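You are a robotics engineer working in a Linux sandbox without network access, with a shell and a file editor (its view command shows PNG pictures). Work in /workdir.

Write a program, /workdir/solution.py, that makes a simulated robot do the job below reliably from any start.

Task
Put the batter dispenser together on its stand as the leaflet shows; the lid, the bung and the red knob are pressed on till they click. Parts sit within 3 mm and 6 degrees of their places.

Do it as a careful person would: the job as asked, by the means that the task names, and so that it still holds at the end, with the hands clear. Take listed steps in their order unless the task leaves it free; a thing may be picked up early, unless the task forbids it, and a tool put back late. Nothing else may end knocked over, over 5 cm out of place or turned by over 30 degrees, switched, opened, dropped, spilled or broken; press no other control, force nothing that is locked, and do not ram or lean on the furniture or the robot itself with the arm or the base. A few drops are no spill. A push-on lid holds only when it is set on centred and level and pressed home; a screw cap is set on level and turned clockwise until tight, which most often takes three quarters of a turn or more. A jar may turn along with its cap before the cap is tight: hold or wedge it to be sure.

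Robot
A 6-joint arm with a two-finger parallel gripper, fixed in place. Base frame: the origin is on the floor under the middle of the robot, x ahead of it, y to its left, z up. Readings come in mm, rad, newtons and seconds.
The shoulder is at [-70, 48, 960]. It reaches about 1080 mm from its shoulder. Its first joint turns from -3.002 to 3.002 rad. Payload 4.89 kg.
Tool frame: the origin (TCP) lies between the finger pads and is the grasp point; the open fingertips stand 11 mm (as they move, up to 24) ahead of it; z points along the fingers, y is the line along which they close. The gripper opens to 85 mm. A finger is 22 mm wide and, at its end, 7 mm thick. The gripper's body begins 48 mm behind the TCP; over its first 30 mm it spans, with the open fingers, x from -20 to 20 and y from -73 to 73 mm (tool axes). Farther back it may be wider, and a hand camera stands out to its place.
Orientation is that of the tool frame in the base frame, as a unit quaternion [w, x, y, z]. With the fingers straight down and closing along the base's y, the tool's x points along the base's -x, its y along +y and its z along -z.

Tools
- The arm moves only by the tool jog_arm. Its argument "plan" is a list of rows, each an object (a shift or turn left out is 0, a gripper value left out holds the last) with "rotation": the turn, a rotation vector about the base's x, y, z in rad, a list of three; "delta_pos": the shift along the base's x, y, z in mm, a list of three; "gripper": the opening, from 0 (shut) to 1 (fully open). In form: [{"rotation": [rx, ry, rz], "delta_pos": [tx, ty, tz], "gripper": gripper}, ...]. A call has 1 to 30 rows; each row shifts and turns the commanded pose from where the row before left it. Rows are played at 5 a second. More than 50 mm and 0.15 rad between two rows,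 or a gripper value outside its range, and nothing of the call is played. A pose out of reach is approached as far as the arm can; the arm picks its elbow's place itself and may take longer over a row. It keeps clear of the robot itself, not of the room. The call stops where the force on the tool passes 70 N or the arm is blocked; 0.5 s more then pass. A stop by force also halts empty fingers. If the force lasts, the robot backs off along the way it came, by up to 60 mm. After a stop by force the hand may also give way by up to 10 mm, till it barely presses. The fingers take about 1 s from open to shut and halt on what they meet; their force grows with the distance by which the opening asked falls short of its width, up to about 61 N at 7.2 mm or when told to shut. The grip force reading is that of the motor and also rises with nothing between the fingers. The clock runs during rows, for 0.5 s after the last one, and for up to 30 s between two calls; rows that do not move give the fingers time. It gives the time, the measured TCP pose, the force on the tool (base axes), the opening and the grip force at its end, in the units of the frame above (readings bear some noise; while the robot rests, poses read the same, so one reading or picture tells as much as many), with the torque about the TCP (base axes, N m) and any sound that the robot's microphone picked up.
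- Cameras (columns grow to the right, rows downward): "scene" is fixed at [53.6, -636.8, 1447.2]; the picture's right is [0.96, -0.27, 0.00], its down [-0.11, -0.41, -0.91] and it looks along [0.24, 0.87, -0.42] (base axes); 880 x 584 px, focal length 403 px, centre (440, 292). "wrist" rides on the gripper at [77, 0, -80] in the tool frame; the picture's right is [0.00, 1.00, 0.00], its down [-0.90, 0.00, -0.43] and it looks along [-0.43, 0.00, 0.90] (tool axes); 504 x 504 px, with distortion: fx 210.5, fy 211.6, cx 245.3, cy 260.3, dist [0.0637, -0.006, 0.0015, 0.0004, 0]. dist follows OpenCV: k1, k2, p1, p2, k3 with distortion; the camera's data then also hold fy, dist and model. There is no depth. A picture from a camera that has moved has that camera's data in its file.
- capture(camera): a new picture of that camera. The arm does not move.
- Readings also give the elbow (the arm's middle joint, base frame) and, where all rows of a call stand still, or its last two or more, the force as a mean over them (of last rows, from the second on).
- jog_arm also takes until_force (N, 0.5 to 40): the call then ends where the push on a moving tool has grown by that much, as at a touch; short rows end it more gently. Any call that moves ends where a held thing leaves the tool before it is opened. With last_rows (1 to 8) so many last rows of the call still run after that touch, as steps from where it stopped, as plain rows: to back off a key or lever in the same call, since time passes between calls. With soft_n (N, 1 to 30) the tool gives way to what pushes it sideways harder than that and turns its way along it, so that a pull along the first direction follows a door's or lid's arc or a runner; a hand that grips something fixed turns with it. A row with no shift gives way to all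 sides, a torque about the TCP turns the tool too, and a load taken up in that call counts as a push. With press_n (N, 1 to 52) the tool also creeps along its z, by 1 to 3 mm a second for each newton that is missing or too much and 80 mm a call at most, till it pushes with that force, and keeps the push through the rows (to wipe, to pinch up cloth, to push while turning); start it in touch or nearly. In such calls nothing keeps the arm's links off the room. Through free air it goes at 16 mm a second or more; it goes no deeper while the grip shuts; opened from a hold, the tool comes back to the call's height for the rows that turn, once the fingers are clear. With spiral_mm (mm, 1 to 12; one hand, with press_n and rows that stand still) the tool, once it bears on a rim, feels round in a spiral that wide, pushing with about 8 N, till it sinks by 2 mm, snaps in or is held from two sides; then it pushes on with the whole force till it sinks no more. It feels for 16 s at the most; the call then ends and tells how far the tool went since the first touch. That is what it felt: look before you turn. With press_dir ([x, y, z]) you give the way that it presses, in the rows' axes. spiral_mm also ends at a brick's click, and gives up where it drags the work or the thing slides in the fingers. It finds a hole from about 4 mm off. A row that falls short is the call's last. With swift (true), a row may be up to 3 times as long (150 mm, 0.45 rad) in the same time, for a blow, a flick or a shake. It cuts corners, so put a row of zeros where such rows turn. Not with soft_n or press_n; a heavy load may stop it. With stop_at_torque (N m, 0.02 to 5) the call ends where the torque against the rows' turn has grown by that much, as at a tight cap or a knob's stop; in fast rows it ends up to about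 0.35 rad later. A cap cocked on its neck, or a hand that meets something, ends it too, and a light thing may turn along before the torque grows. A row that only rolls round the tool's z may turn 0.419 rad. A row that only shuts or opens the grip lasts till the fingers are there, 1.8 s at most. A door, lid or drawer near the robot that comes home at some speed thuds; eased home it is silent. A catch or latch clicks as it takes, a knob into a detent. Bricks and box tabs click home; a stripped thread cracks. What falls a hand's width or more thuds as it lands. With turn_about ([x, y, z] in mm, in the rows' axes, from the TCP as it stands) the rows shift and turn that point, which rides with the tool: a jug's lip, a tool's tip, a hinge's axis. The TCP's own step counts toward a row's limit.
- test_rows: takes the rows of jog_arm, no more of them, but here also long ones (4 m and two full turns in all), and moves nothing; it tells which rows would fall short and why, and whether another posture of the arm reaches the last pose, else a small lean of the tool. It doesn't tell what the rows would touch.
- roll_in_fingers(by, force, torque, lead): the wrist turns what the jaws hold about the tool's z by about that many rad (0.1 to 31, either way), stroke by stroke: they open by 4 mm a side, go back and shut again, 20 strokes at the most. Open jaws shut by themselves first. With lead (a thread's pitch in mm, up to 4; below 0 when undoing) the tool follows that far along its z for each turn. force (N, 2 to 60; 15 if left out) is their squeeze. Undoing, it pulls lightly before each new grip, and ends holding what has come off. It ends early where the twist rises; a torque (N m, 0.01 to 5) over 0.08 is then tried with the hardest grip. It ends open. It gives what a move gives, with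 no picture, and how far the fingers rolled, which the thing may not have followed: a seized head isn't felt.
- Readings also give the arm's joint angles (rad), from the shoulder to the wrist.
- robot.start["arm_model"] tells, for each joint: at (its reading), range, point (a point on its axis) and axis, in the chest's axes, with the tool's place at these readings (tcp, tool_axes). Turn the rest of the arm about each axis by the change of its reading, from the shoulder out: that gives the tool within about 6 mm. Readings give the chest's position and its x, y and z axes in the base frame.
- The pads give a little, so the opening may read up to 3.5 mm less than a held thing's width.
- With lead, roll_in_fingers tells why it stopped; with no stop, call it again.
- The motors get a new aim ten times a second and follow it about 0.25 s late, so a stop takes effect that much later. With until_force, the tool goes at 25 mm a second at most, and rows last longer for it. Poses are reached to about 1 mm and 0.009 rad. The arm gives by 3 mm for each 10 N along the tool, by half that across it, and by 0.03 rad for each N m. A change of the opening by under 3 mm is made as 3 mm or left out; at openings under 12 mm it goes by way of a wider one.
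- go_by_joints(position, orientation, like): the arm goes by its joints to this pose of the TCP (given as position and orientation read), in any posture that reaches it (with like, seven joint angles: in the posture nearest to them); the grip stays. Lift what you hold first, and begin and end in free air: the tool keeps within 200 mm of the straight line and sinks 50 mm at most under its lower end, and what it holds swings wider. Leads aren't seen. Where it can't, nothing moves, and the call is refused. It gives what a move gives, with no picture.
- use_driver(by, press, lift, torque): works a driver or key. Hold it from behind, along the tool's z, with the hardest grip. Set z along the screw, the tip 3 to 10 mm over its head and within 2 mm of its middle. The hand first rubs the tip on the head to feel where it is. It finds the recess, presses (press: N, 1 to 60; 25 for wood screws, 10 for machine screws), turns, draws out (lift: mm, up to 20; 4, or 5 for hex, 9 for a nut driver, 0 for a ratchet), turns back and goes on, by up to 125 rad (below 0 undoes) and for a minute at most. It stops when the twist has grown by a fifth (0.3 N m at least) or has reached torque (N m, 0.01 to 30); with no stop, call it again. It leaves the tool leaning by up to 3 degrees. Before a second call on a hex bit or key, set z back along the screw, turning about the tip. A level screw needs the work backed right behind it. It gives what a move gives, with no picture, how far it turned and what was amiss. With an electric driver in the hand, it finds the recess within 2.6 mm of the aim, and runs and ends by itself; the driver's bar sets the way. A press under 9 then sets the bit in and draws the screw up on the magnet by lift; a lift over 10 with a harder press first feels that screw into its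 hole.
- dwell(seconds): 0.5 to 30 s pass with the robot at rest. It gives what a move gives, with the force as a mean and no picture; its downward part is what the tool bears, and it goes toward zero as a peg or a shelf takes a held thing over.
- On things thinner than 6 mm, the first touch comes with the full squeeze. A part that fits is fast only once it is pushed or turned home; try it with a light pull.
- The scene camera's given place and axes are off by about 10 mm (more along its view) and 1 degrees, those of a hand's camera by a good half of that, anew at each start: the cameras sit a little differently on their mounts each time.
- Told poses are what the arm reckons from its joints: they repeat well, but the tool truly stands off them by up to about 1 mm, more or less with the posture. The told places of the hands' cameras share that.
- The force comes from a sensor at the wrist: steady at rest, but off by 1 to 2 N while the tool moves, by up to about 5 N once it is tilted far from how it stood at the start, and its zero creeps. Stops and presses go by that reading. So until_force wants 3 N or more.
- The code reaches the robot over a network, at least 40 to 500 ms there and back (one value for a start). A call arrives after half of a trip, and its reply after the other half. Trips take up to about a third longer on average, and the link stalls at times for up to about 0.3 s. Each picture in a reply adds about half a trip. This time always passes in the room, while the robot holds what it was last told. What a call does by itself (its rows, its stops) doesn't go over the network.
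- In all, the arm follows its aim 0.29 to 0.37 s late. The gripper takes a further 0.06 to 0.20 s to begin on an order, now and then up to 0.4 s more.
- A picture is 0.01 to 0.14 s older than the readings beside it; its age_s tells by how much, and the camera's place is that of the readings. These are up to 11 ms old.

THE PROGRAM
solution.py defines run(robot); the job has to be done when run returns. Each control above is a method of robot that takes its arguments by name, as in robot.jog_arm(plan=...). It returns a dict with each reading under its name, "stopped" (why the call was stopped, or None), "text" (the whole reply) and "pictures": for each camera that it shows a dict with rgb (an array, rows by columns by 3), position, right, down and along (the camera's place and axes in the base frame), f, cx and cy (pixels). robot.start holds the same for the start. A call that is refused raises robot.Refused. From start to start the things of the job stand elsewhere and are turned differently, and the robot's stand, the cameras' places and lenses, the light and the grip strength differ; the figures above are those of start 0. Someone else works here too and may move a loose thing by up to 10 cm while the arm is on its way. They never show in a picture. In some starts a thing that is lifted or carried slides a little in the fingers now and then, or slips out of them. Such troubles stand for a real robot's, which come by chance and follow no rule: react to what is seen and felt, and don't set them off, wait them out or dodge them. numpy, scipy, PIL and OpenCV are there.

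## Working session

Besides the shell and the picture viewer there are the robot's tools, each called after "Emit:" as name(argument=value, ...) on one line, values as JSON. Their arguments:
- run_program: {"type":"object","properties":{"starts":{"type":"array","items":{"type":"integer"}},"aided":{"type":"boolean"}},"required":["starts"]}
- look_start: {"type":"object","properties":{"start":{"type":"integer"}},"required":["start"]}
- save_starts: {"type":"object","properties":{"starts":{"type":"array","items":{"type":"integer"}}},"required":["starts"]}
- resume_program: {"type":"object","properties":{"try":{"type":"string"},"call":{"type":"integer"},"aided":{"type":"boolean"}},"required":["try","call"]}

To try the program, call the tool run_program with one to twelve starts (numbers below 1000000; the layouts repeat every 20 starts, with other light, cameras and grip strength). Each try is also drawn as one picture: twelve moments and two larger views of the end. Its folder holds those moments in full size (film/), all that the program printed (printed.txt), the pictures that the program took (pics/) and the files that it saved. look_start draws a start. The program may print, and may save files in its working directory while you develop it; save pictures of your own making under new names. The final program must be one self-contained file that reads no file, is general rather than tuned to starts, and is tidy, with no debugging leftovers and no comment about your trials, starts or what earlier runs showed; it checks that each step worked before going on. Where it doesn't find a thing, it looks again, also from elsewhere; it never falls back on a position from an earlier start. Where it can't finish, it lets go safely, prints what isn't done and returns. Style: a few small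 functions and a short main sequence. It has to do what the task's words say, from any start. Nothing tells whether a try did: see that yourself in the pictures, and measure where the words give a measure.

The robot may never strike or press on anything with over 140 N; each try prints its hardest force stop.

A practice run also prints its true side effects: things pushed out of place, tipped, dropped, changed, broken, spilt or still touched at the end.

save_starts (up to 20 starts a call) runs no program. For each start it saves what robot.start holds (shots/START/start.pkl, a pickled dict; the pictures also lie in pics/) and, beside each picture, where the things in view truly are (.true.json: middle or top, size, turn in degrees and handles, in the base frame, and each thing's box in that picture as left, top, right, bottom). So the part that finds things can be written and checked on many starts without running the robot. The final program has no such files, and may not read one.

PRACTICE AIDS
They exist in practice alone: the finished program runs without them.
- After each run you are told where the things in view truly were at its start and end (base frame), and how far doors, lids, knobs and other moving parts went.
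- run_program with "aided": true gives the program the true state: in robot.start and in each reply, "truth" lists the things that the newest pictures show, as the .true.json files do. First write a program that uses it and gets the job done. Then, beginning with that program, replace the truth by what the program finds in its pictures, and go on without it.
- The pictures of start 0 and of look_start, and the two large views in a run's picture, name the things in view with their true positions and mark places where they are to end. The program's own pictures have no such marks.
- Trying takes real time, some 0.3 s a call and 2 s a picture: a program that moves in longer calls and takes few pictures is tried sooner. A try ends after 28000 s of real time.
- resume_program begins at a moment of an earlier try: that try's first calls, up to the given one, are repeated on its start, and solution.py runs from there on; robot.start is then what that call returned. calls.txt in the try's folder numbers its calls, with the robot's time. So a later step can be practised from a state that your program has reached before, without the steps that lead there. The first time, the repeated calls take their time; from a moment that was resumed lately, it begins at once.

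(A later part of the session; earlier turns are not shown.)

```bash
cd /workdir && wc -l dev/src/* && cat dev/src/1_shapes.py
```

```text
  228 dev/src/1_shapes.py
  195 dev/src/2_vision.py
   71 dev/src/3_search.py
  242 dev/src/4_arm.py
  366 dev/src/5_job.py
 1102 total
"""Puts the batter dispenser together on its stand. Units: mm, degrees, newtons.

Every thing has a shape model. The models are fitted to the edges in the hand camera's pictures,
and the same models tell which grasps, views and ways are clear. Poses are 4 x 4 matrices, and a
"scene" is a dict from shape to pose.
"""
from dataclasses import dataclass
from functools import lru_cache
from itertools import cycle, product

import cv2
import numpy as np
from numpy.linalg import inv, norm
from scipy.optimize import minimize
from scipy.spatial.transform import Rotation

X, Y, Z = np.eye(3)
BENCH = 735.0                   # height of the bench top
BASE = np.array([60.0, 0, 0])   # a point on the arm's first axis


class Trouble(Exception):
    """A step did not work."""


# ---------------------------------------------------------------- poses

def unit(v):
    return v / (norm(v, axis=-1, keepdims=True) + 1e-12)


def pose(origin=(0, 0, 0), axes=np.eye(3)):
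    T = np.eye(4)
    T[:3, 3], T[:3, :3] = origin, axes
    return T


def turn(vector):
    return pose(axes=Rotation.from_rotvec(vector, degrees=True).as_matrix())


def turn_between(A, B):
    return Rotation.from_matrix(B[:3, :3] @ A[:3, :3].T).as_rotvec(degrees=True)


def apply(T, points):
    return points @ T[:3, :3].T + T[:3, 3]


def heading(degrees):
    return turn(Z * degrees)[:3, 0]


def bearing(v):
    return np.degrees(np.arctan2(v[1], v[0]))


def angle(a, b):
    return np.degrees(np.arccos(np.clip(unit(a) @ unit(b), -1, 1)))


# ---------------------------------------------------------------- shapes

class Piece:
    """A profile of (radius, height) corners, swept round a point or round a rectangle."""

    def __init__(self, *profile, at=(0, 0), half=(0, 0)):
        self.profile, self.at, self.half = (np.array(v, float) for v in (profile, at, half))
        self.low, self.high = np.array([0, self.profile[:, 1].min() - 10]), self.profile.max(0) + 10
        inside = np.zeros(np.ceil((self.high - self.low)[::-1] * 4 + 1).astype(int), np.uint8)
        cv2.fillPoly(inside, [np.rint((self.profile - self.low) * 4).astype(np.int32)], 1)
        outer, inner = (cv2.distanceTransform(m, cv2.DIST_L2, 0) for m in (1 - inside, inside))
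        self.table = (outer - inner + inside) / 4

    def distance(self, points):
        across = np.maximum(np.abs(points[..., :2] - self.at) - self.half, 0)
        r, z = np.hypot(across[..., 0], across[..., 1]), points[..., 2]
        rc, zc = np.minimum(r, self.high[0]), np.clip(z, self.low[1], self.high[1])
        near = self.table[((zc - self.low[1]) * 4 + 0.5).astype(int), (rc * 4 + 0.5).astype(int)]
        return near + np.hypot(r - rc, z - zc)

    def ring(self, r, z, step):
        """Points round the piece at one place of the profile, and their outward directions."""
        rows = []
        for k, corner in enumerate(self.half * [(1, 1), (-1, 1), (-1, -1), (1, -1)]):
            out = heading(90 * k + 90)
            rows += [[*corner, 0, *heading(90 * (k + t))] for t in spaced(r * np.pi / 2, step)]
            if side := 2 * self.half[k % 2]:
                rows += [[*(np.r_[corner, 0] + np.cross(Z, out) * side * t), *out] for t in spaced(side, step)]
        core, out = np.hsplit(np.array(rows), 2)
        return core + out * r + [*self.at, z], out


def spaced(length, step):
    count = max(1, round(length / step))
    return (np.arange(count) + 0.5) / count


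def disc(r, z0, z1, **place):
    return Piece((0, z0), (r, z0), (r, z1), (0, z1), **place)


def tube(inner, r, z0, z1, **place):
    return Piece((inner, z0), (r, z0), (r, z1), (inner, z1), **place)


def block(x0, x1, y0, y1, z0, z1):
    return disc(1, z0, z1, at=((x0 + x1) / 2, (y0 + y1) / 2), half=(abs(x1 - x0) / 2 - 1, abs(y1 - y0) / 2 - 1))


class Shape:
    """Pieces joined to one rigid thing, with points on its skin, its creases and its round walls."""

    def __init__(self, name, pieces, step, colour=None, tilts=(0,), yaws=(0,)):
        self.name, self.pieces, self.step, self.colour = name, pieces, step, colour
        self.postures = [turn(Z * yaw) @ turn(Y * tilt) for tilt in tilts for yaw in (yaws if tilt % 180 or len(pieces) > 1 else (0,))]
        skin, creases, walls = [], [], [np.zeros((0, 5))]
        for piece in pieces:
            corners = piece.profile
            for before, a, b in zip(np.roll(corners, 1, 0), corners, np.roll(corners, -1, 0)):
                u, v = unit(a - before), unit(b - a)
                along = a + np.outer(spaced(norm(b - a), step), b - a)
                if a[0] or b[0]:
                    skin += [piece.ring(r, z, 2 * step)[0] for r, z in [a, *along[1::2]]]
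                if a[0] and u[0] * v[1] > u[1] * v[0]:
                    points, out = piece.ring(*a, step)
                    creases.append(np.c_[points, np.cross(Z, out), out * u[1] - Z * u[0], out * v[1] - Z * v[0]])
                if v[1] > 0.2 and not piece.half.any():
                    walls.append([[*piece.at, r, z, v[0] / v[1]] for r, z in along])
        self.skin, self.creases, self.walls = np.vstack(skin), np.vstack(creases), np.vstack(walls)
        self.middle, self.half = (self.skin.max(0) + self.skin.min(0)) / 2, np.ptp(self.skin, axis=0) / 2

    def distance(self, points):
        return np.min([piece.distance(points) for piece in self.pieces], 0)

    def edges(self, eye):
        """Points and directions of the edges that face an eye, all in the shape's own frame."""
        points, along, n1, n2 = np.hsplit(self.creases, 4)
        front1, front2 = (((eye - points) * n).sum(1) > 0 for n in (n1, n2))
        keep = (front1 != front2) | (front1 & ((n1 * n2).sum(1) < 0.65))
        points, along = [points[keep]], [along[keep]]
        x, y, r, z, slope = self.walls.T
        cosine = (r + slope * (eye[2] - z)) / (np.hypot(eye[0] - x, eye[1] - y) + 1e-9)
        for side in (1, -1):
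            a = np.arctan2(eye[1] - y, eye[0] - x) + side * np.arccos(np.clip(cosine, -1, 1))
            points.append(np.c_[x + r * np.cos(a), y + r * np.sin(a), z][abs(cosine) < 0.98])
            along.append(np.c_[slope * np.cos(a), slope * np.sin(a), np.ones_like(a)][abs(cosine) < 0.98])
        return np.vstack(points), unit(np.vstack(along))

    def hides(self, points, eye, margin):
        """Which points the shape hides from an eye, all in the shape's own frame."""
        way, hidden = unit(eye - points), np.zeros(len(points), bool)
        ends = (self.middle - points + np.array([[[-1]], [[1]]]) * (self.half + 8)) / (way + 1e-9)
        t, end = np.maximum(ends.min(0).max(1), 1), np.minimum(ends.max(0).min(1), norm(eye - points, axis=1) - 10)
        while (going := np.flatnonzero((t < end) & ~hidden)).size:
            ahead = t[going, None] + np.arange(16) * np.maximum(1, 0.05 * t[going, None])
            room = self.distance(points[going, None] + way[going, None] * ahead[..., None])
            hidden[going] = ((room < 0.025 * ahead + margin) & (ahead < end[going, None])).any(1)
            t[going] = ahead[:, -1] + np.maximum(room[:, -1], 1)
        return hidden

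    def centre(self, T):
        return apply(T, self.middle)

    def resting(self, posture, spot):
        """The pose in a given posture, with the middle over a spot and the lowest point at its height."""
        lowest = apply(posture, self.skin)[:, 2].min()
        return pose(spot - [*self.centre(posture)[:2], lowest], posture[:3, :3])


def distance(points, scene, limit):
    """How far each point is from the things of a scene; exact up to the limit."""
    nearest = np.full(points.shape[:-1], float(limit))
    for shape, T in scene.items():
        local = (points - T[:3, 3]) @ T[:3, :3]
        near = (np.abs(local - shape.middle) < shape.half + limit).all(-1)
        if near.any():
            nearest[near] = np.minimum(nearest[near], shape.distance(local[near]))
    return nearest


def without(scene, *shapes):
    return {shape: T for shape, T in scene.items() if shape not in shapes}


FINE, COARSE, FACING = range(0, 360, 8), range(0, 360, 20), range(-100, 10, 6)
SLAB = disc(14, 0, 8, half=(86, 116))
STAND = Shape('stand', [disc(24.5, 0, 15, half=(50.5, 63.5)), tube(53.5, 61, 150, 160, at=(0, -12)),
                        disc(36, 14, 15.5, at=(0, -12)), disc(8, 15, 148, at=(0, 66)),
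                        block(-11.5, 11.5, 47, 77, 148, 160)], 5, 'teal', yaws=FINE)
RACK = Shape('rack', [SLAB, tube(53.3, 61.2, 99.5, 108, at=(-5, 50)), tube(6.7, 13, 8, 34, at=(50, -75)),
                      *[disc(3, 8, 100, at=(-5, 50) + 56.5 * heading(a)[:2]) for a in (90, 210, 330)]],
             6, 'grey', yaws=FACING)
BOARD = Shape('board', [SLAB, disc(3.6, 8, 28, at=(-55, -80))], 6, 'grey', yaws=FACING)
LEAFLET = Shape('leaflet', [block(-298, 0, -212, 212, 0, 2)], 10, 'grey', (120,), range(0, 100, 5))
HOPPER = Shape('hopper', [Piece((6, 0), (8, 0), (8, 23), (52, 84), (52, 94), (57, 94), (57, 97), (52, 97),
                                (52, 129.5), (50.4, 129.5), (50.4, 85), (6, 24))], 4, 'dark', (0, 62, 99, 180), COARSE)
ROD = Shape('rod', [Piece((0, 0), (4, 0), (4, 24), (13, 31), (13, 34), (4, 39), (4, 80), (9, 80), (9, 84),
                          (4, 84), (4, 179), (2.5, 182), (0, 182))], 2.5, 'red', (0, 93), FINE)
SPRING = Shape('spring', [tube(6.5, 8, 0, 43)], 1.5, 'wire', (0, 90), range(0, 180, 10))
COIL = np.array([heading(137.5 * k) * 7 + Z * (1 + 41 * t) for k, t in enumerate(spaced(90, 1))])
LID = Shape('lid', [Piece((8, 7), (47, 7), (47, 0), (50, 0), (50, 7), (54.8, 7), (54.8, 10.5), (13.5, 10.5),
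                          (13.5, 33), (4.3, 33), (4.3, 14)), tube(10, 13.4, 10, 13.4, at=(34, 0))],
            2.5, 'teal', (0, 151, 180), COARSE)
BUNG = Shape('bung', [Piece((0, 0), (8.4, 0), (9.7, 7), (13.5, 7), (13.5, 10), (8, 10), (8, 24), (0, 24))],
             1.5, 'white', (0, 54, 111, 180), COARSE)
BAR = Shape('bar', [disc(10, 0, 14, half=(32, 0)), tube(5.5, 5.6, 0, 14)], 2, 'dark', (0, 14), range(0, 360, 10))
KNOB = Shape('knob', [Piece((5.3, 0), (8.8, 0), (12.5, 6.3), (14.1, 12.6), (12.8, 20.7), (7, 26.8), (0, 26.8),
                            (0, 13), (4, 13), (4, 2))], 1.5, 'red', (0, 60, 78, 99, 137, 180), COARSE)


@lru_cache(maxsize=None)
def hand(gap):
    """The gripper at an opening, in the tool's frame."""
    y, tip = gap / 2, fingertip(gap)
    pieces = [disc(37.5, -242, -95), block(-20, 20, -64 - y / 4.5, 64 + y / 4.5, -92, -58),
              disc(20, -95, -48, half=(0, 10))]
    for s in (1, -1):
        pieces += [block(-11, 11, s * y, s * (y + 7), tip - 37.5, tip),
                   block(-7.5, 7.5, s * (y + 7), s * (y + 13), tip - 32, tip - 6),
                   block(-14, 14, s * (y + 7), s * (y + 21), tip - 42, tip - 32),
                   block(-20, 20, s * (y + 5), s * (y + 31), -58, tip - 42)]
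    return Shape('hand', pieces, 2.5)


def fingertip(gap):
    """How far the fingertips stand ahead of the TCP."""
    return np.sqrt(57.15 ** 2 - (gap / 2 - 5.2) ** 2) - 32.85
```

```bash
cd /workdir && cat dev/src/2_vision.py dev/src/3_search.py
```

```text
# ---------------------------------------------------------------- seeing

def blur(image, sigma):
    return cv2.GaussianBlur(image, (0, 0), sigma)


def ramp(value, zero, one):
    return np.clip((value - zero) / (one - zero), 0, 1).astype(np.float32)


def sample(image, pixels):
    return cv2.remap(image, pixels.astype(np.float32), None, cv2.INTER_LINEAR)


def colour_maps(image):
    """How well each pixel fits each colour. The dark grey fingers serve as the white balance."""
    lower = image[2 * len(image) // 3:].reshape(-1, 3)
    fingers = lower[lower.sum(1) <= np.percentile(lower.sum(1), 40)].mean(0) + 8
    image = np.clip(image * (fingers.mean() / fingers) ** 0.7, 0, 255).astype(np.float32)
    r, g, b = np.log(blur(image, 0.8) + 8).transpose(2, 0, 1)
    bright = b - cv2.morphologyEx(blur(b, 1), cv2.MORPH_OPEN, cv2.getStructuringElement(cv2.MORPH_ELLIPSE, (41, 41)))
    fine = blur(np.abs(image - cv2.medianBlur(np.rint(image).astype(np.uint8), 7)).mean(2), 0.7)
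    wood, teal, red = ramp(r - b, 0.22, 0.36), ramp(g - r, 0.18, 0.4), ramp(r - 2 * g + b, 0.15, 0.45)
    grey = (1 - wood) * (1 - teal)
    return {'wood': wood * (1 - red), 'red': red, 'teal': teal, 'grey': grey, 'dark': grey * ramp(r, 4.7, 4.4),
            'white': grey * ramp(bright, 0.08, 0.25) * ramp(g, 4.95, 5.2),
            'fine': ramp(cv2.morphologyEx(fine, cv2.MORPH_CLOSE, np.ones((5, 5))) - np.median(fine), 2, 7)}


class View:
    """A picture of the hand camera, with the pose and the opening of the hand."""

    def __init__(self, picture, tool, gap, mount):
        axes = Rotation.from_matrix(np.c_[picture['right'], picture['down'], picture['along']]).as_matrix()
        self.lens, self.tool, self.hand = picture, tool, {hand(round(gap)): tool}
        self.told = pose(picture['position'], axes)
        self.camera, self.fields = self.told @ mount, {}
        self.image = blur(picture['rgb'].astype(np.float32), 0.6)
        self.image *= 150 / np.percentile(self.image[:280].mean(2), 80)
        self.colours = colour_maps(self.image)

    def project(self, points):
        q = (points - self.camera[:3, 3]) @ self.camera[:3, :3]
        x, y = (np.clip(q[..., i] / np.maximum(q[..., 2], 1), -1.6, 1.6) for i in (0, 1))
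        lens, r2 = self.lens, x * x + y * y
        k1, k2, p1, p2 = lens['dist'][:4]
        k = 1 + r2 * (k1 + k2 * r2) + 2 * p1 * y + 2 * p2 * x
        return np.stack([(x * k + p2 * r2) * lens['f'] + lens['cx'], (y * k + p1 * r2) * lens['fy'] + lens['cy']], -1)

    def framed(self, pixels):
        return ((pixels > 4) & (pixels < np.array(self.image.shape[1::-1]) - 5)).all(-1)

    def sees(self, points, scene, margin=-0.5):
        """Which points lie in the picture with nothing in front of them."""
        seen, eye = self.framed(self.project(points)), self.camera[:3, 3]
        for shape, T in [*scene.items(), *self.hand.items()]:
            seen[seen] = ~shape.hides(apply(inv(T), points[seen]), apply(inv(T), eye), margin)
        return seen

    def outline(self, shape, T, scene):
        """The visible edge points of a shape, their pixels and their normals in the picture."""
        points, along = shape.edges(apply(inv(T), self.camera[:3, 3]))
        points, along = apply(T, points), along @ T[:3, :3].T
        seen = self.sees(points, {**scene, shape: T})
        pixels = self.project(points[seen])
        normals = unit(self.project(points[seen] + 0.1 * along[seen]) - pixels)[:, ::-1] * [1, -1]
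        return points[seen], pixels, normals

    def mark_wire(self, scene):
        """Notes where the picture shows fine detail that is not the edge of a known thing."""
        if 'wire' not in self.colours:
            free, scene = np.ones(self.image.shape[:2], np.float32), without(scene, SPRING)
            for shape, T in scene.items():
                for pixel in self.outline(shape, T, scene)[1]:
                    cv2.circle(free, np.rint(pixel).astype(int), 3, 0, -1)
            self.colours['wire'] = blur(self.colours['fine'] * free, 1.5) / (blur(free, 1.5) + 0.1)

    def field(self, sigma):
        """Edge directions as doubled-angle vectors, blurred so that a nearby guess still scores."""
        if sigma not in self.fields:
            dy, dx = np.gradient(self.image, axis=(0, 1))
            double = np.dstack([(dx * dx - dy * dy).mean(2), (2 * dx * dy).mean(2)])
            self.fields[sigma] = blur(double / (norm(double, axis=2, keepdims=True) + 25), sigma) * sigma
        return self.fields[sigma]

    def edges_near(self, pixels, normals, window):
        """For each pixel: how far along its normal the likeliest edge lies, and how clear it is."""
        steps = np.arange(-window - 1, window + 1.1, 0.25)
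        line = pixels[:, None] + normals[:, None] * steps[:, None]
        profile = sum(sample(self.image, line + k * normals[:, None, ::-1] * [1, -1]) for k in (-1, 0, 1)) / 3
        change = (profile[:, 4:] - profile[:, :-4]).reshape(len(pixels), len(steps) - 4, -1)
        slope = cv2.GaussianBlur(np.sqrt((change ** 2).mean(2)), (5, 1), 1)
        peak = (slope[:, 1:-1] >= slope[:, 2:]) & (slope[:, 1:-1] > slope[:, :-2])
        clear, steps = peak * ramp(slope[:, 1:-1], 2, 9), steps[3:-3]
        best = (clear * np.exp(-(steps / window) ** 2)).argmax(1)
        return steps[best], clear[np.arange(len(best)), best]


def nudged(T, pivot, x):
    """A pose shifted by x[:3] and turned by x[3:] in the frame of a pivot."""
    return pivot @ pose(x[:3]) @ turn(x[3:]) @ inv(pivot) @ T


def wire_cover(T, views, scene):
    """A function that tells how well copies of the spring's points, near a pose, cover a patch of wire."""
    patches = []
    for view in views:
        view.mark_wire(scene)
        wire, size = view.colours['wire'], 14 * view.lens['f'] / norm(SPRING.centre(T) - view.camera[:3, 3])
        patches.append((view, wire - blur(wire, size), view.sees(apply(T, COIL), without(scene, SPRING))))
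    count = sum(seen.sum() for *_, seen in patches) + 0.3 * len(COIL)
    return lambda copies: sum(sample(patch, view.project(copies)) @ seen for view, patch, seen in patches) * 1.6 / count


def fit_spring(T, views, scene, slack):
    """From afar the spring has no clear edges: it is moved about until it best covers a patch of wire."""
    cover, pivot = wire_cover(T, views, scene), pose(SPRING.centre(T))
    best = minimize(lambda x: 0.004 * x @ x - cover(apply(nudged(T, pivot, x * slack), COIL)[None])[0], np.zeros(6),
                    method='Nelder-Mead', options={'initial_simplex': np.eye(7, 6) / 2, 'xatol': 0.03, 'fatol': 0.001})
    return nudged(T, pivot, best.x * slack), -best.fun


def fit_edges(shape, T, views, scene, slack, windows, axes=np.eye(3)):
    """Draws a pose onto the edges in the views. Gives the pose and the share of its edges that were met.

    slack tells how far the pose is expected to be off along and about the axes. With twelve values
    the last six are for the camera's mount, and the views' cameras are corrected too.
    """
    slack, scene = np.array(slack, float), without(scene, shape)
    x, start, pivot, met = np.zeros(len(slack)), T, pose(shape.centre(T), axes), np.zeros(0)
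    cameras, probes = [view.camera for view in views], [nudged(np.eye(4), np.eye(4), e / 100) for e in np.eye(6)]
    for window in windows:
        rows = []
        for view in views:
            points, pixels, normals = view.outline(shape, T, scene)
            if len(points):
                moves = [pivot @ p @ inv(pivot) for p in probes] + [view.camera @ inv(p) @ inv(view.camera) for p in probes]
                slopes = [((view.project(apply(m, points)) - pixels) * normals).sum(1) * 100 for m in moves[:len(x)]]
                rows.append(np.c_[np.transpose(slopes), np.transpose(view.edges_near(pixels, normals, window))])
        if not rows:
            return T, 0.0
        slopes, off, clear = np.vstack(rows)[:, :-2], *np.vstack(rows)[:, -2:].T
        step = np.zeros_like(x)
        for _ in range(4):
            weighted = slopes.T * clear / (1 + ((off - slopes @ step) / (0.35 * window)) ** 2)
            step = np.linalg.solve(weighted @ slopes + np.diag(slack ** -2), weighted @ off - x / slack ** 2)
        x, met = x + step, clear * np.exp(-(off - slopes @ step) ** 2)
        T = nudged(start, pivot, x[:6])
        if len(x) > 6:
            for view, camera in zip(views, cameras):
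                view.camera = nudged(camera, camera, x[6:])
    return T, met.sum() / (len(met) + 10)


def fit(shape, T, views, scene, slack, windows=(4, 2.5, 1.5, 1.2)):
    """Fits a thing to some views. Gives its pose and a merit from 0 to 1."""
    return fit_spring(T, views, scene, slack) if shape is SPRING else fit_edges(shape, T, views, scene, slack, windows)


def scan(shape, T, views, offsets, step):
    """The best of a pose's shifted copies by how its edges line up, with a score."""
    score, count = np.zeros(len(offsets)), 20
    for view in views:
        points, _, normals = view.outline(shape, T, {})
        if len(points):
            some = slice(None, None, 1 + len(points) // 90)
            sigma = max(1, round(0.6 * step * view.lens['f'] / norm(shape.centre(T) - view.camera[:3, 3])))
            nx, ny = normals[some].T
            field = sample(view.field(sigma), view.project(points[some] + offsets[:, None]))
            score += (field * np.c_[nx * nx - ny * ny, 2 * nx * ny]).sum(2).mean(1) * len(points)
            count += len(points)
    return score.max() / count, pose(offsets[score.argmax()]) @ T


def scan_spring(starts, views, scene, offsets):
    """For each of some poses of the spring, the shifted copy that best covers wire, with a score."""
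    cover = wire_cover(starts[0], views, scene)
    scores = [cover(apply(T, COIL) + offsets[:, None]) for T in starts]
    return [(score.max(), pose(offsets[score.argmax()]) @ T) for score, T in zip(scores, starts)]


PLACES = np.stack(np.meshgrid(np.arange(-40, 1120, 4.0), np.arange(-40, 1120, 4.0), [BENCH]), -1)[:, :, 0]


def plan_view(colour, views, scene, height, area):
    """A map of a colour over an area of PLACES, at a height above the bench, as the views agree on it."""
    places = PLACES + Z * height
    maps = np.array([sample(view.colours[colour], view.project(places)) for view in views])
    hit = area & (maps.max(0) > 0.3)
    seen = np.array([view.sees(places[hit], scene, 2) for view in views])
    cover = np.zeros(hit.shape, np.float32)
    cover[hit] = (maps[:, hit] * seen).sum(0) / (seen.sum(0) + 0.7)
    return cover


FIXED = (STAND, RACK, BOARD, LEAFLET)
SURE = 0.58
LEVEL, LOOSE, LYING = (20, 20, 0.5, 0.1, 0.1, 8), (10, 10, 10, 6, 6, 20), (4, 4, 1, 1, 1, 8)
WITH_MOUNT = (20, 20, 1.5, 0.1, 0.1, 8, 8, 8, 8, 0.7, 0.7, 0.7)
TIGHT = (1, 1, 0.3, 0.5, 0.5, 0.5)
CUES = {STAND: (15, 35), RACK: (7, 70), BOARD: (7, 70), LEAFLET: (110, 70), HOPPER: (115, 25), ROD: (28, 7),
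        SPRING: (18, 7), LID: (13, 22), BUNG: (16, 7), BAR: (16, 9), KNOB: (16, 8)}


def likely_spots(shape, views, scene, area, count):
    """Where the views agree on a patch of a shape's colour and size that no known thing accounts for."""
    height, size = CUES[shape]
    cover = plan_view(shape.colour, views, scene, height, area)
    (yy, xy), (_, xx) = (np.gradient(d) for d in np.gradient(blur(cover, size / 4)))
    patches = -(size / 4) ** 2 * (xx + yy + 0.7 * np.hypot(xx - yy, 2 * xy))
    for _ in range(count):
        best = np.unravel_index(patches.argmax(), patches.shape)
        if patches[best] < 0.02:
            return
        yield PLACES[best]
        patches[norm(PLACES - PLACES[best], axis=-1) < 2 * size + 8] = 0


def near(point, radius):
    return norm(PLACES[..., :2] - point[:2], axis=-1) < radius


def share_seen(shape, T, views, scene):
    """How much of a shape lies in the best of some views with nothing else in front of it."""
    return max(view.sees(apply(T, shape.skin[::15]), without(scene, shape)).mean() for view in views)


def refit(shape, T, views, scene, windows=(4, 2.5, 1.5, 1.2)):
    """Fits a shape and rates the result by its edges and its colour."""
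    T, met = fit(shape, T, views, scene, LEVEL if shape in FIXED else LYING if shape is SPRING else LOOSE, windows)
    points = apply(T, shape.skin[::1 + len(shape.skin) // 150])
    shares = [sample(view.colours[shape.colour], view.project(points)[None])[0][view.sees(points, {**scene, shape: T})]
              for view in views]
    share = np.concatenate(shares + [[0]]).mean()
    return T, met * min(1, 0.4 + 2 * share)


def floor(spots, scene):
    """How far above the bench a thing rests at each of some spots on it."""
    fixed = {shape: T for shape, T in scene.items() if shape in FIXED}
    return np.max([height * (distance(spots + Z * (height - 4), fixed, 1) < 0) for height in (8, 15)], 0)


def search(shape, views, scene, area):
    """Tries a shape in all its postures at the likeliest spots. Gives the best pose and its merit."""
    (height, size), step = CUES[shape], float(np.clip(norm(shape.half) / 13, 2.5, 9))
    grid = step * np.arange(-round(1.5 * size / step), round(1.5 * size / step) + 1)
    offsets = np.array(list(product(grid, grid, (0,) if shape in (*FIXED, SPRING) else (0, 7, 14))))
    scene, found = without(scene, shape), [(None, 0.0)]
    for view in views if shape is SPRING else ():
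        view.mark_wire(scene)
    for spot in likely_spots(shape, views, scene, area, 5):
        around = spot + Z * height + np.r_[np.eye(3), -np.eye(3)] * size
        best = sorted(views, key=lambda v: norm(v.camera[:3, 3] - spot) / (0.1 + v.sees(around, scene).mean()))[:4]
        starts = [shape.resting(posture, spot) for posture in shape.postures]
        if shape is SPRING:
            guesses = scan_spring(starts, best, scene, offsets + floor(spot + offsets, scene)[:, None] * Z)
        else:
            guesses = [scan(shape, T, best, offsets, step) for T in starts]
        for _, T in sorted(guesses, key=lambda guess: -guess[0])[:4]:
            found.append(refit(shape, T, best, scene, (2 * step ** 0.8, 4, 2.5, 1.5, 1.2)))
        if max(merit for _, merit in found) > SURE:
            break
    return max(found, key=lambda result: result[1])
```

```bash
cd /workdir && cat dev/src/4_arm.py
```

```text
# ---------------------------------------------------------------- the arm

CAMERA = Shape('camera', [block(64, 101, -20, 20, -118, -78), block(30, 70, -18, 18, -128, -100),
                          block(-57, -30, -16, 16, -122, -80)], 4)
TABLE = Shape('bench', [block(-900, 900, -900, 900, -40, 0)], 200)
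NEIGHBOURS = Shape('neighbours', [block(500, 900, -250, 600, 0, 270), block(-900, -500, -250, 600, 0, 270)], 200)
DOWN = turn(Y * 180)


def posture_for(tool):
    """The joint angles (rad) for a tool pose and points along the wrist and forearm; None if out of reach."""
    x, _, z = tool[:3, :3].T
    wrist = tool[:3, 3] - 242 * z
    w = wrist - BASE - 960 * Z
    q1 = np.arctan2(w[1], w[0]) - np.arcsin(134 / max(np.hypot(w[0], w[1]), 134))
    out = np.array([np.cos(q1), np.sin(q1), 0])
    side = np.cross(Z, out)
    link = unit(np.cross(z, side))
    ahead, up = (w - 100 * link) @ out, (w - 100 * link)[2]
    cosine = (ahead ** 2 + up ** 2 - 425 ** 2 - 392 ** 2) / (2 * 425 * 392)
    q6 = np.arctan2(x @ np.cross(link, z), -x @ link)
    if not -0.8 < cosine < 0.97 or abs(q6) > 2.9 or abs(z @ side) > 0.92:
        return None
    q3 = np.arccos(cosine)
    q2 = np.arctan2(ahead, up) - np.arctan2(392 * np.sin(q3), 425 + 392 * cosine)
    end, forearm = wrist - 100 * link - 134 * side, out * np.sin(q2 + q3) + Z * np.cos(q2 + q3)
    links = [wrist, wrist - 50 * link, *np.linspace(wrist - 100 * link, end, 3), *(end - np.outer((60, 120, 180), forearm))]
    return np.array([q1, np.arctan2(-link[2], link @ out), np.arccos(z @ side), q6]), np.array(links)


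def leg(start, end, mm=22, degrees=4):
    """Poses along a straight move. The wrist's joints turn evenly, so that none passes its stop."""
    a, b = posture_for(start), posture_for(end)
    if a and b and abs(a[0] - b[0]).max() > 0.5:
        count = int(max(np.degrees(abs(a[0] - b[0])).sum() / degrees, norm(end[:3, 3] - start[:3, 3]) / mm)) + 1
        turns = [turn(Z * q1) @ turn(Y * q4) @ turn(X * (90 - q5)) @ turn(-Z * q6) @ DOWN
                 for q1, q4, q5, q6 in np.degrees(np.linspace(a[0], b[0], count + 1))]
    else:
        count = int(max(norm(turn_between(start, end)) / degrees, norm(end[:3, 3] - start[:3, 3]) / mm)) + 1
        turns = [turn(t * turn_between(start, end)) @ start for t in np.linspace(0, 1, count + 1)]
    return [pose(p, R[:3, :3]) for p, R in zip(np.linspace(start[:3, 3], end[:3, 3], count + 1), turns)]


@lru_cache(maxsize=None)
def hull(gap):
    """Points on the hand and camera, each with the room it needs: little at the fingertips, more behind."""
    skin = hand(gap).skin
    points = np.vstack([skin[skin[:, 2] > -15], skin[skin[:, 2] <= -15][::3], CAMERA.skin[::2]])
    return points, 0.7 + np.clip(0.06 * (fingertip(gap) - 5 - points[:, 2]), 0, 8)


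def room(tools, gap, scene, load=np.zeros((0, 3))):
    """The least spare room of hand, arm and load over some tool poses, up to 12; negative if there is none."""
    (points, needs), least = hull(round(gap)), 12
    points, needs = np.vstack([points, load]), np.r_[needs, np.full(len(load), -1.5)]
    for tool in tools:
        if not (posture := posture_for(tool)):
            return -99
        least = min(least, (distance(apply(tool, points), scene, 22) - needs).min(),
                    distance(posture[1], scene, 75).min() - 62)
        if least < 0:
            break
    return least


def raised(tool, height):
    """A pose lifted to a height, and drawn towards the robot if the reach asks for that."""
    tool = pose(Z * max(0, height - tool[2, 3])) @ tool
    shifted = (pose(unit(BASE - tool[:3, 3] * [1, 1, 0]) * back) @ tool for back in range(0, 200, 10))
    return next((T for T in shifted if posture_for(T)), tool)


def route(start, end, gap, scene, load):
    """Corner poses of the lowest clear way from start to end, going up, across and down."""
    wanted = max(0, min(10, *(room([T], gap, scene, load) - 1.5 for T in (start, end))))
    for height in range(800, 1201, 40):
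        up, over = raised(start, height), raised(end, height)
        legs = [(pose(Z * -20) @ up, pose(Z * -20) @ over), (start, up), (up, over), (over, end)]
        if all(room(leg(a, b)[1:], gap, scene, load) >= wanted for a, b in legs):
            return up, over, end
    raise Trouble('no clear way')


class Arm:
    """The robot's controls, with its latest readings."""

    def __init__(self, robot):
        self.robot, self.mount = robot, np.eye(4)
        self.note(robot.start)
        picture = robot.start['pictures']['wrist']
        self.eye = inv(self.tool) @ View(picture, self.tool, self.gap, self.mount).told

    def note(self, reading):
        w, x, y, z = reading['orientation']
        self.tool = pose(reading['position'], Rotation.from_quat([x, y, z, w]).as_matrix())
        self.gap, self.force = reading['finger_gap'], np.array(reading['wrist_force'])
        self.stopped, self.heard = reading.get('stopped'), str(reading.get('heard'))

    def follow(self, poses, **options):
        """Goes through some poses, a row for each. Tells whether it got there without a stop."""
        rows = [{'delta_pos': (b - a)[:3, 3].tolist(), 'rotation': np.radians(turn_between(a, b)).tolist()}
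                for a, b in zip([self.tool, *poses], [*poses, poses[-1]])]
        for first in range(0, len(rows), 30):
            self.note(self.robot.jog_arm(plan=rows[first:first + 30], **options))
            if self.stopped:
                return False
        return True

    def move(self, goal, mm=35, **options):
        return self.follow(leg(self.tool, goal, mm, 8)[1:], **options)

    def is_at(self, goal, mm, degrees):
        return norm((goal - self.tool)[:3, 3]) < mm and norm(turn_between(self.tool, goal)) < degrees

    def set_gap(self, gap):
        self.note(self.robot.jog_arm(plan=[{'gripper': gap / 85}, {'delta_pos': [0, 0, 0]}]))

    def look(self):
        return View(self.robot.capture(camera='wrist')['pictures']['wrist'], self.tool, self.gap, self.mount)


# ---------------------------------------------------------------- planning

def viewpoints(target, size, eye, scene, bounds, count):
    """Tool poses from which the camera sees a spot well from different sides."""
    chosen, around = [], target + size * np.array([Z, X, -X, Y, -Y]) * 0.4
    for side in np.linspace(0, 360, count, endpoint=False) + bearing(BASE - target) + 180 / count * (1 - count % 2):
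        options = product((45, 62, 76), (0, 50, 110), (0, 20, -20, 40, -40))
        for rise, further, aside in sorted(options, key=lambda o: o[0] + o[1] / 3 + abs(o[2]) / 2):
            sight = pose(target) @ turn(Z * (side + aside)) @ turn(Y * (90 - rise)) @ pose(Z * (140 + size + further))
            tool = sight @ turn(Y * 188) @ turn(Z * -90) @ inv(eye)
            hidden = [shape.hides(apply(inv(T), around), apply(inv(T), sight[:3, 3]), -0.5) for shape, T in scene.items()]
            if np.any(hidden, 0).sum() < 2 and room([tool], 85, {**scene, **bounds}) > 10:
                chosen.append(tool)
                break
    return sorted(chosen, key=lambda tool: posture_for(tool)[0][3])


PITCHES = (0, 8, -8, 16, -16, 26, -26, 36, -36, 44, -44, 50, -50, 56, -56, 62, -62)
FLIPS = {SPRING: pose(Z * 43) @ turn(Y * 180), BAR: pose(Z * 14) @ turn(X * 180)}
SPINS = {LID: (0,), BAR: (0, 180)}
# The places where a part is gripped: (point between the pads, width there, how far the fingertips pass it).
HOLDS = {HOPPER: [((0, 51, 121), 3, 10), ((0, -51, 121), 3, 10)], ROD: [((0, 0, 171), 8, 11)],
         SPRING: [((0, 0, 38), 16, 7), ((0, 0, 30), 16, 5)], LID: [((0, 0, 23), 27, 10)],
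         BUNG: [((0, 0, 18), 16, 6), ((0, 0, 21), 16, 4), ((0, 0, 8.5), 27, 4)],
         BAR: [((x, 0, 8), 20, 6) for x in (0, 14, -14, 26, -26)], KNOB: [((0, 0, 13), 28, 6)]}


@dataclass
class Grasp:
    cost: float
    tool: np.ndarray        # the tool's pose when the fingers shut
    part: np.ndarray        # the part's pose at that moment
    width: float
    opening: float = 0
    hover: np.ndarray = None

    @property
    def held(self):
        return inv(self.tool) @ self.part

    @property
    def pitch(self):
        """How far the tool leans from the part's axis."""
        return angle(self.tool[:3, 2], -self.part[:3, 2])


def lean(tool):
    return angle(tool[:3, 2], -Z)


def levelled(shape, T):
    """The same pose of a round part, spun so that its y axis is level."""
    if shape in SPINS:
        return T
    return pose(T[:3, 3]) @ turn(Z * bearing(T[:3, 2])) @ turn(Y * angle(T[:3, 2], Z))


def grasps(shape, T):
    """Ways to take a part by its holds, with the tool pitched about the line along which the fingers close."""
    for part in [levelled(shape, T)] + [levelled(shape, T @ FLIPS[s]) for s in FLIPS if s is shape]:
        sides = range(0, 360, 180 if shape is BAR else 15)
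        for (rank, (point, width, depth)), side, pitch in product(enumerate(HOLDS[shape]), sides, PITCHES):
            centred = part @ turn(Z * side) @ pose(point) @ turn(Y * pitch) @ DOWN
            if lean(centred) < 64 and abs(centred[2, 1]) < 0.15 + abs(part[2, 1]):
                low = np.sign(centred[2, 0]) * (lean(centred) > 20)
                for aside, deep in ((0, depth), (0, 3.5), (3.5 * low, 4), (6.5 * low, 3.5))[:4 if low else 2]:
                    cost = abs(pitch) + lean(centred) + 6 * rank + 3 * (abs(aside) + depth - deep)
                    yield Grasp(cost, centred @ pose([aside, 0, deep - fingertip(width)]), part, width)


def rough_grasps(shape, T):
    """Ways to take a small part across its middle, good enough to bring it into the open."""
    for side, pitch, rise in product(range(0, 360, 15), PITCHES[:9], (0, 3, 6)):
        centred = pose(shape.centre(T) + Z * rise) @ turn(Z * side) @ turn(Y * pitch) @ DOWN
        width = np.ptp(apply(inv(centred) @ T, shape.skin)[:, 1])
        if width < 45:
            yield Grasp(abs(pitch) + 8 * rise + 2 * width, centred @ pose(Z * (5 - fingertip(width))), T, width)


def takes(grasp, shape, scene):
    """Whether the hand can come in, shut and lift. Sets the grasp's opening and hover pose."""
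    others, load = without(scene, shape), apply(grasp.held, shape.skin[::3])
    if room([grasp.tool], grasp.width, others) < 0:
        return False
    for spare, way in product((14, 9, 5), (Z, -grasp.tool[:3, 2])):
        grasp.opening, grasp.hover = grasp.width + spare, pose(way * 45) @ grasp.tool
        path = leg(grasp.tool, grasp.hover, 8)
        if room(path, grasp.opening, scene) >= 0 and room(path[1:], grasp.width, others, load) >= 0:
            grasp.cost += 3 * (14 - spare)
            return True
    return False


def best_move(shape, options, goals, rise, scene):
    """The cheapest grasp that also lets the part down at one of the goals: (grasp, tool pose there)."""
    best, others = (np.inf, None), without(scene, shape)
    for grasp in sorted(options, key=lambda grasp: grasp.cost):
        if grasp.cost >= best[0]:
            break
        tools = [tool for tool in goals(grasp) if lean(tool) < 64 and posture_for(tool)]
        if tools and takes(grasp, shape, scene):
            for tool in sorted(tools, key=lambda tool: abs(posture_for(tool)[0][3])):
                path = leg(tool, pose(Z * rise) @ tool)
                if room(path, grasp.width + 10, others) >= 0 and room(path[:1], grasp.width, others) >= 0:
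                    best = min(best, (grasp.cost, (grasp, tool)), key=lambda entry: entry[0])
                    break
    return best[1]


def free_spots(scene, count=3):
    """The spots on the boards that have most room round them."""
    grid = np.array(list(product(range(-70, 71, 10), range(-100, 101, 10), [8])), float)
    spots = np.vstack([apply(scene[board], grid) for board in (BOARD, RACK)])
    standing = np.vstack([apply(T, shape.skin) for shape, T in without(scene, TABLE, NEIGHBOURS).items()])
    standing = standing[standing[:, 2] > spots[:, 2].max() + 4][::4]
    space = (norm((spots[:, None] - standing)[..., :2], axis=2) - 0.4 * np.minimum(standing[:, 2] - BENCH, 150)).min(1)
    for _ in range(count):
        yield (spot := spots[space.argmax()])
        space[norm(spots - spot, axis=1) < 50] = -np.inf
```

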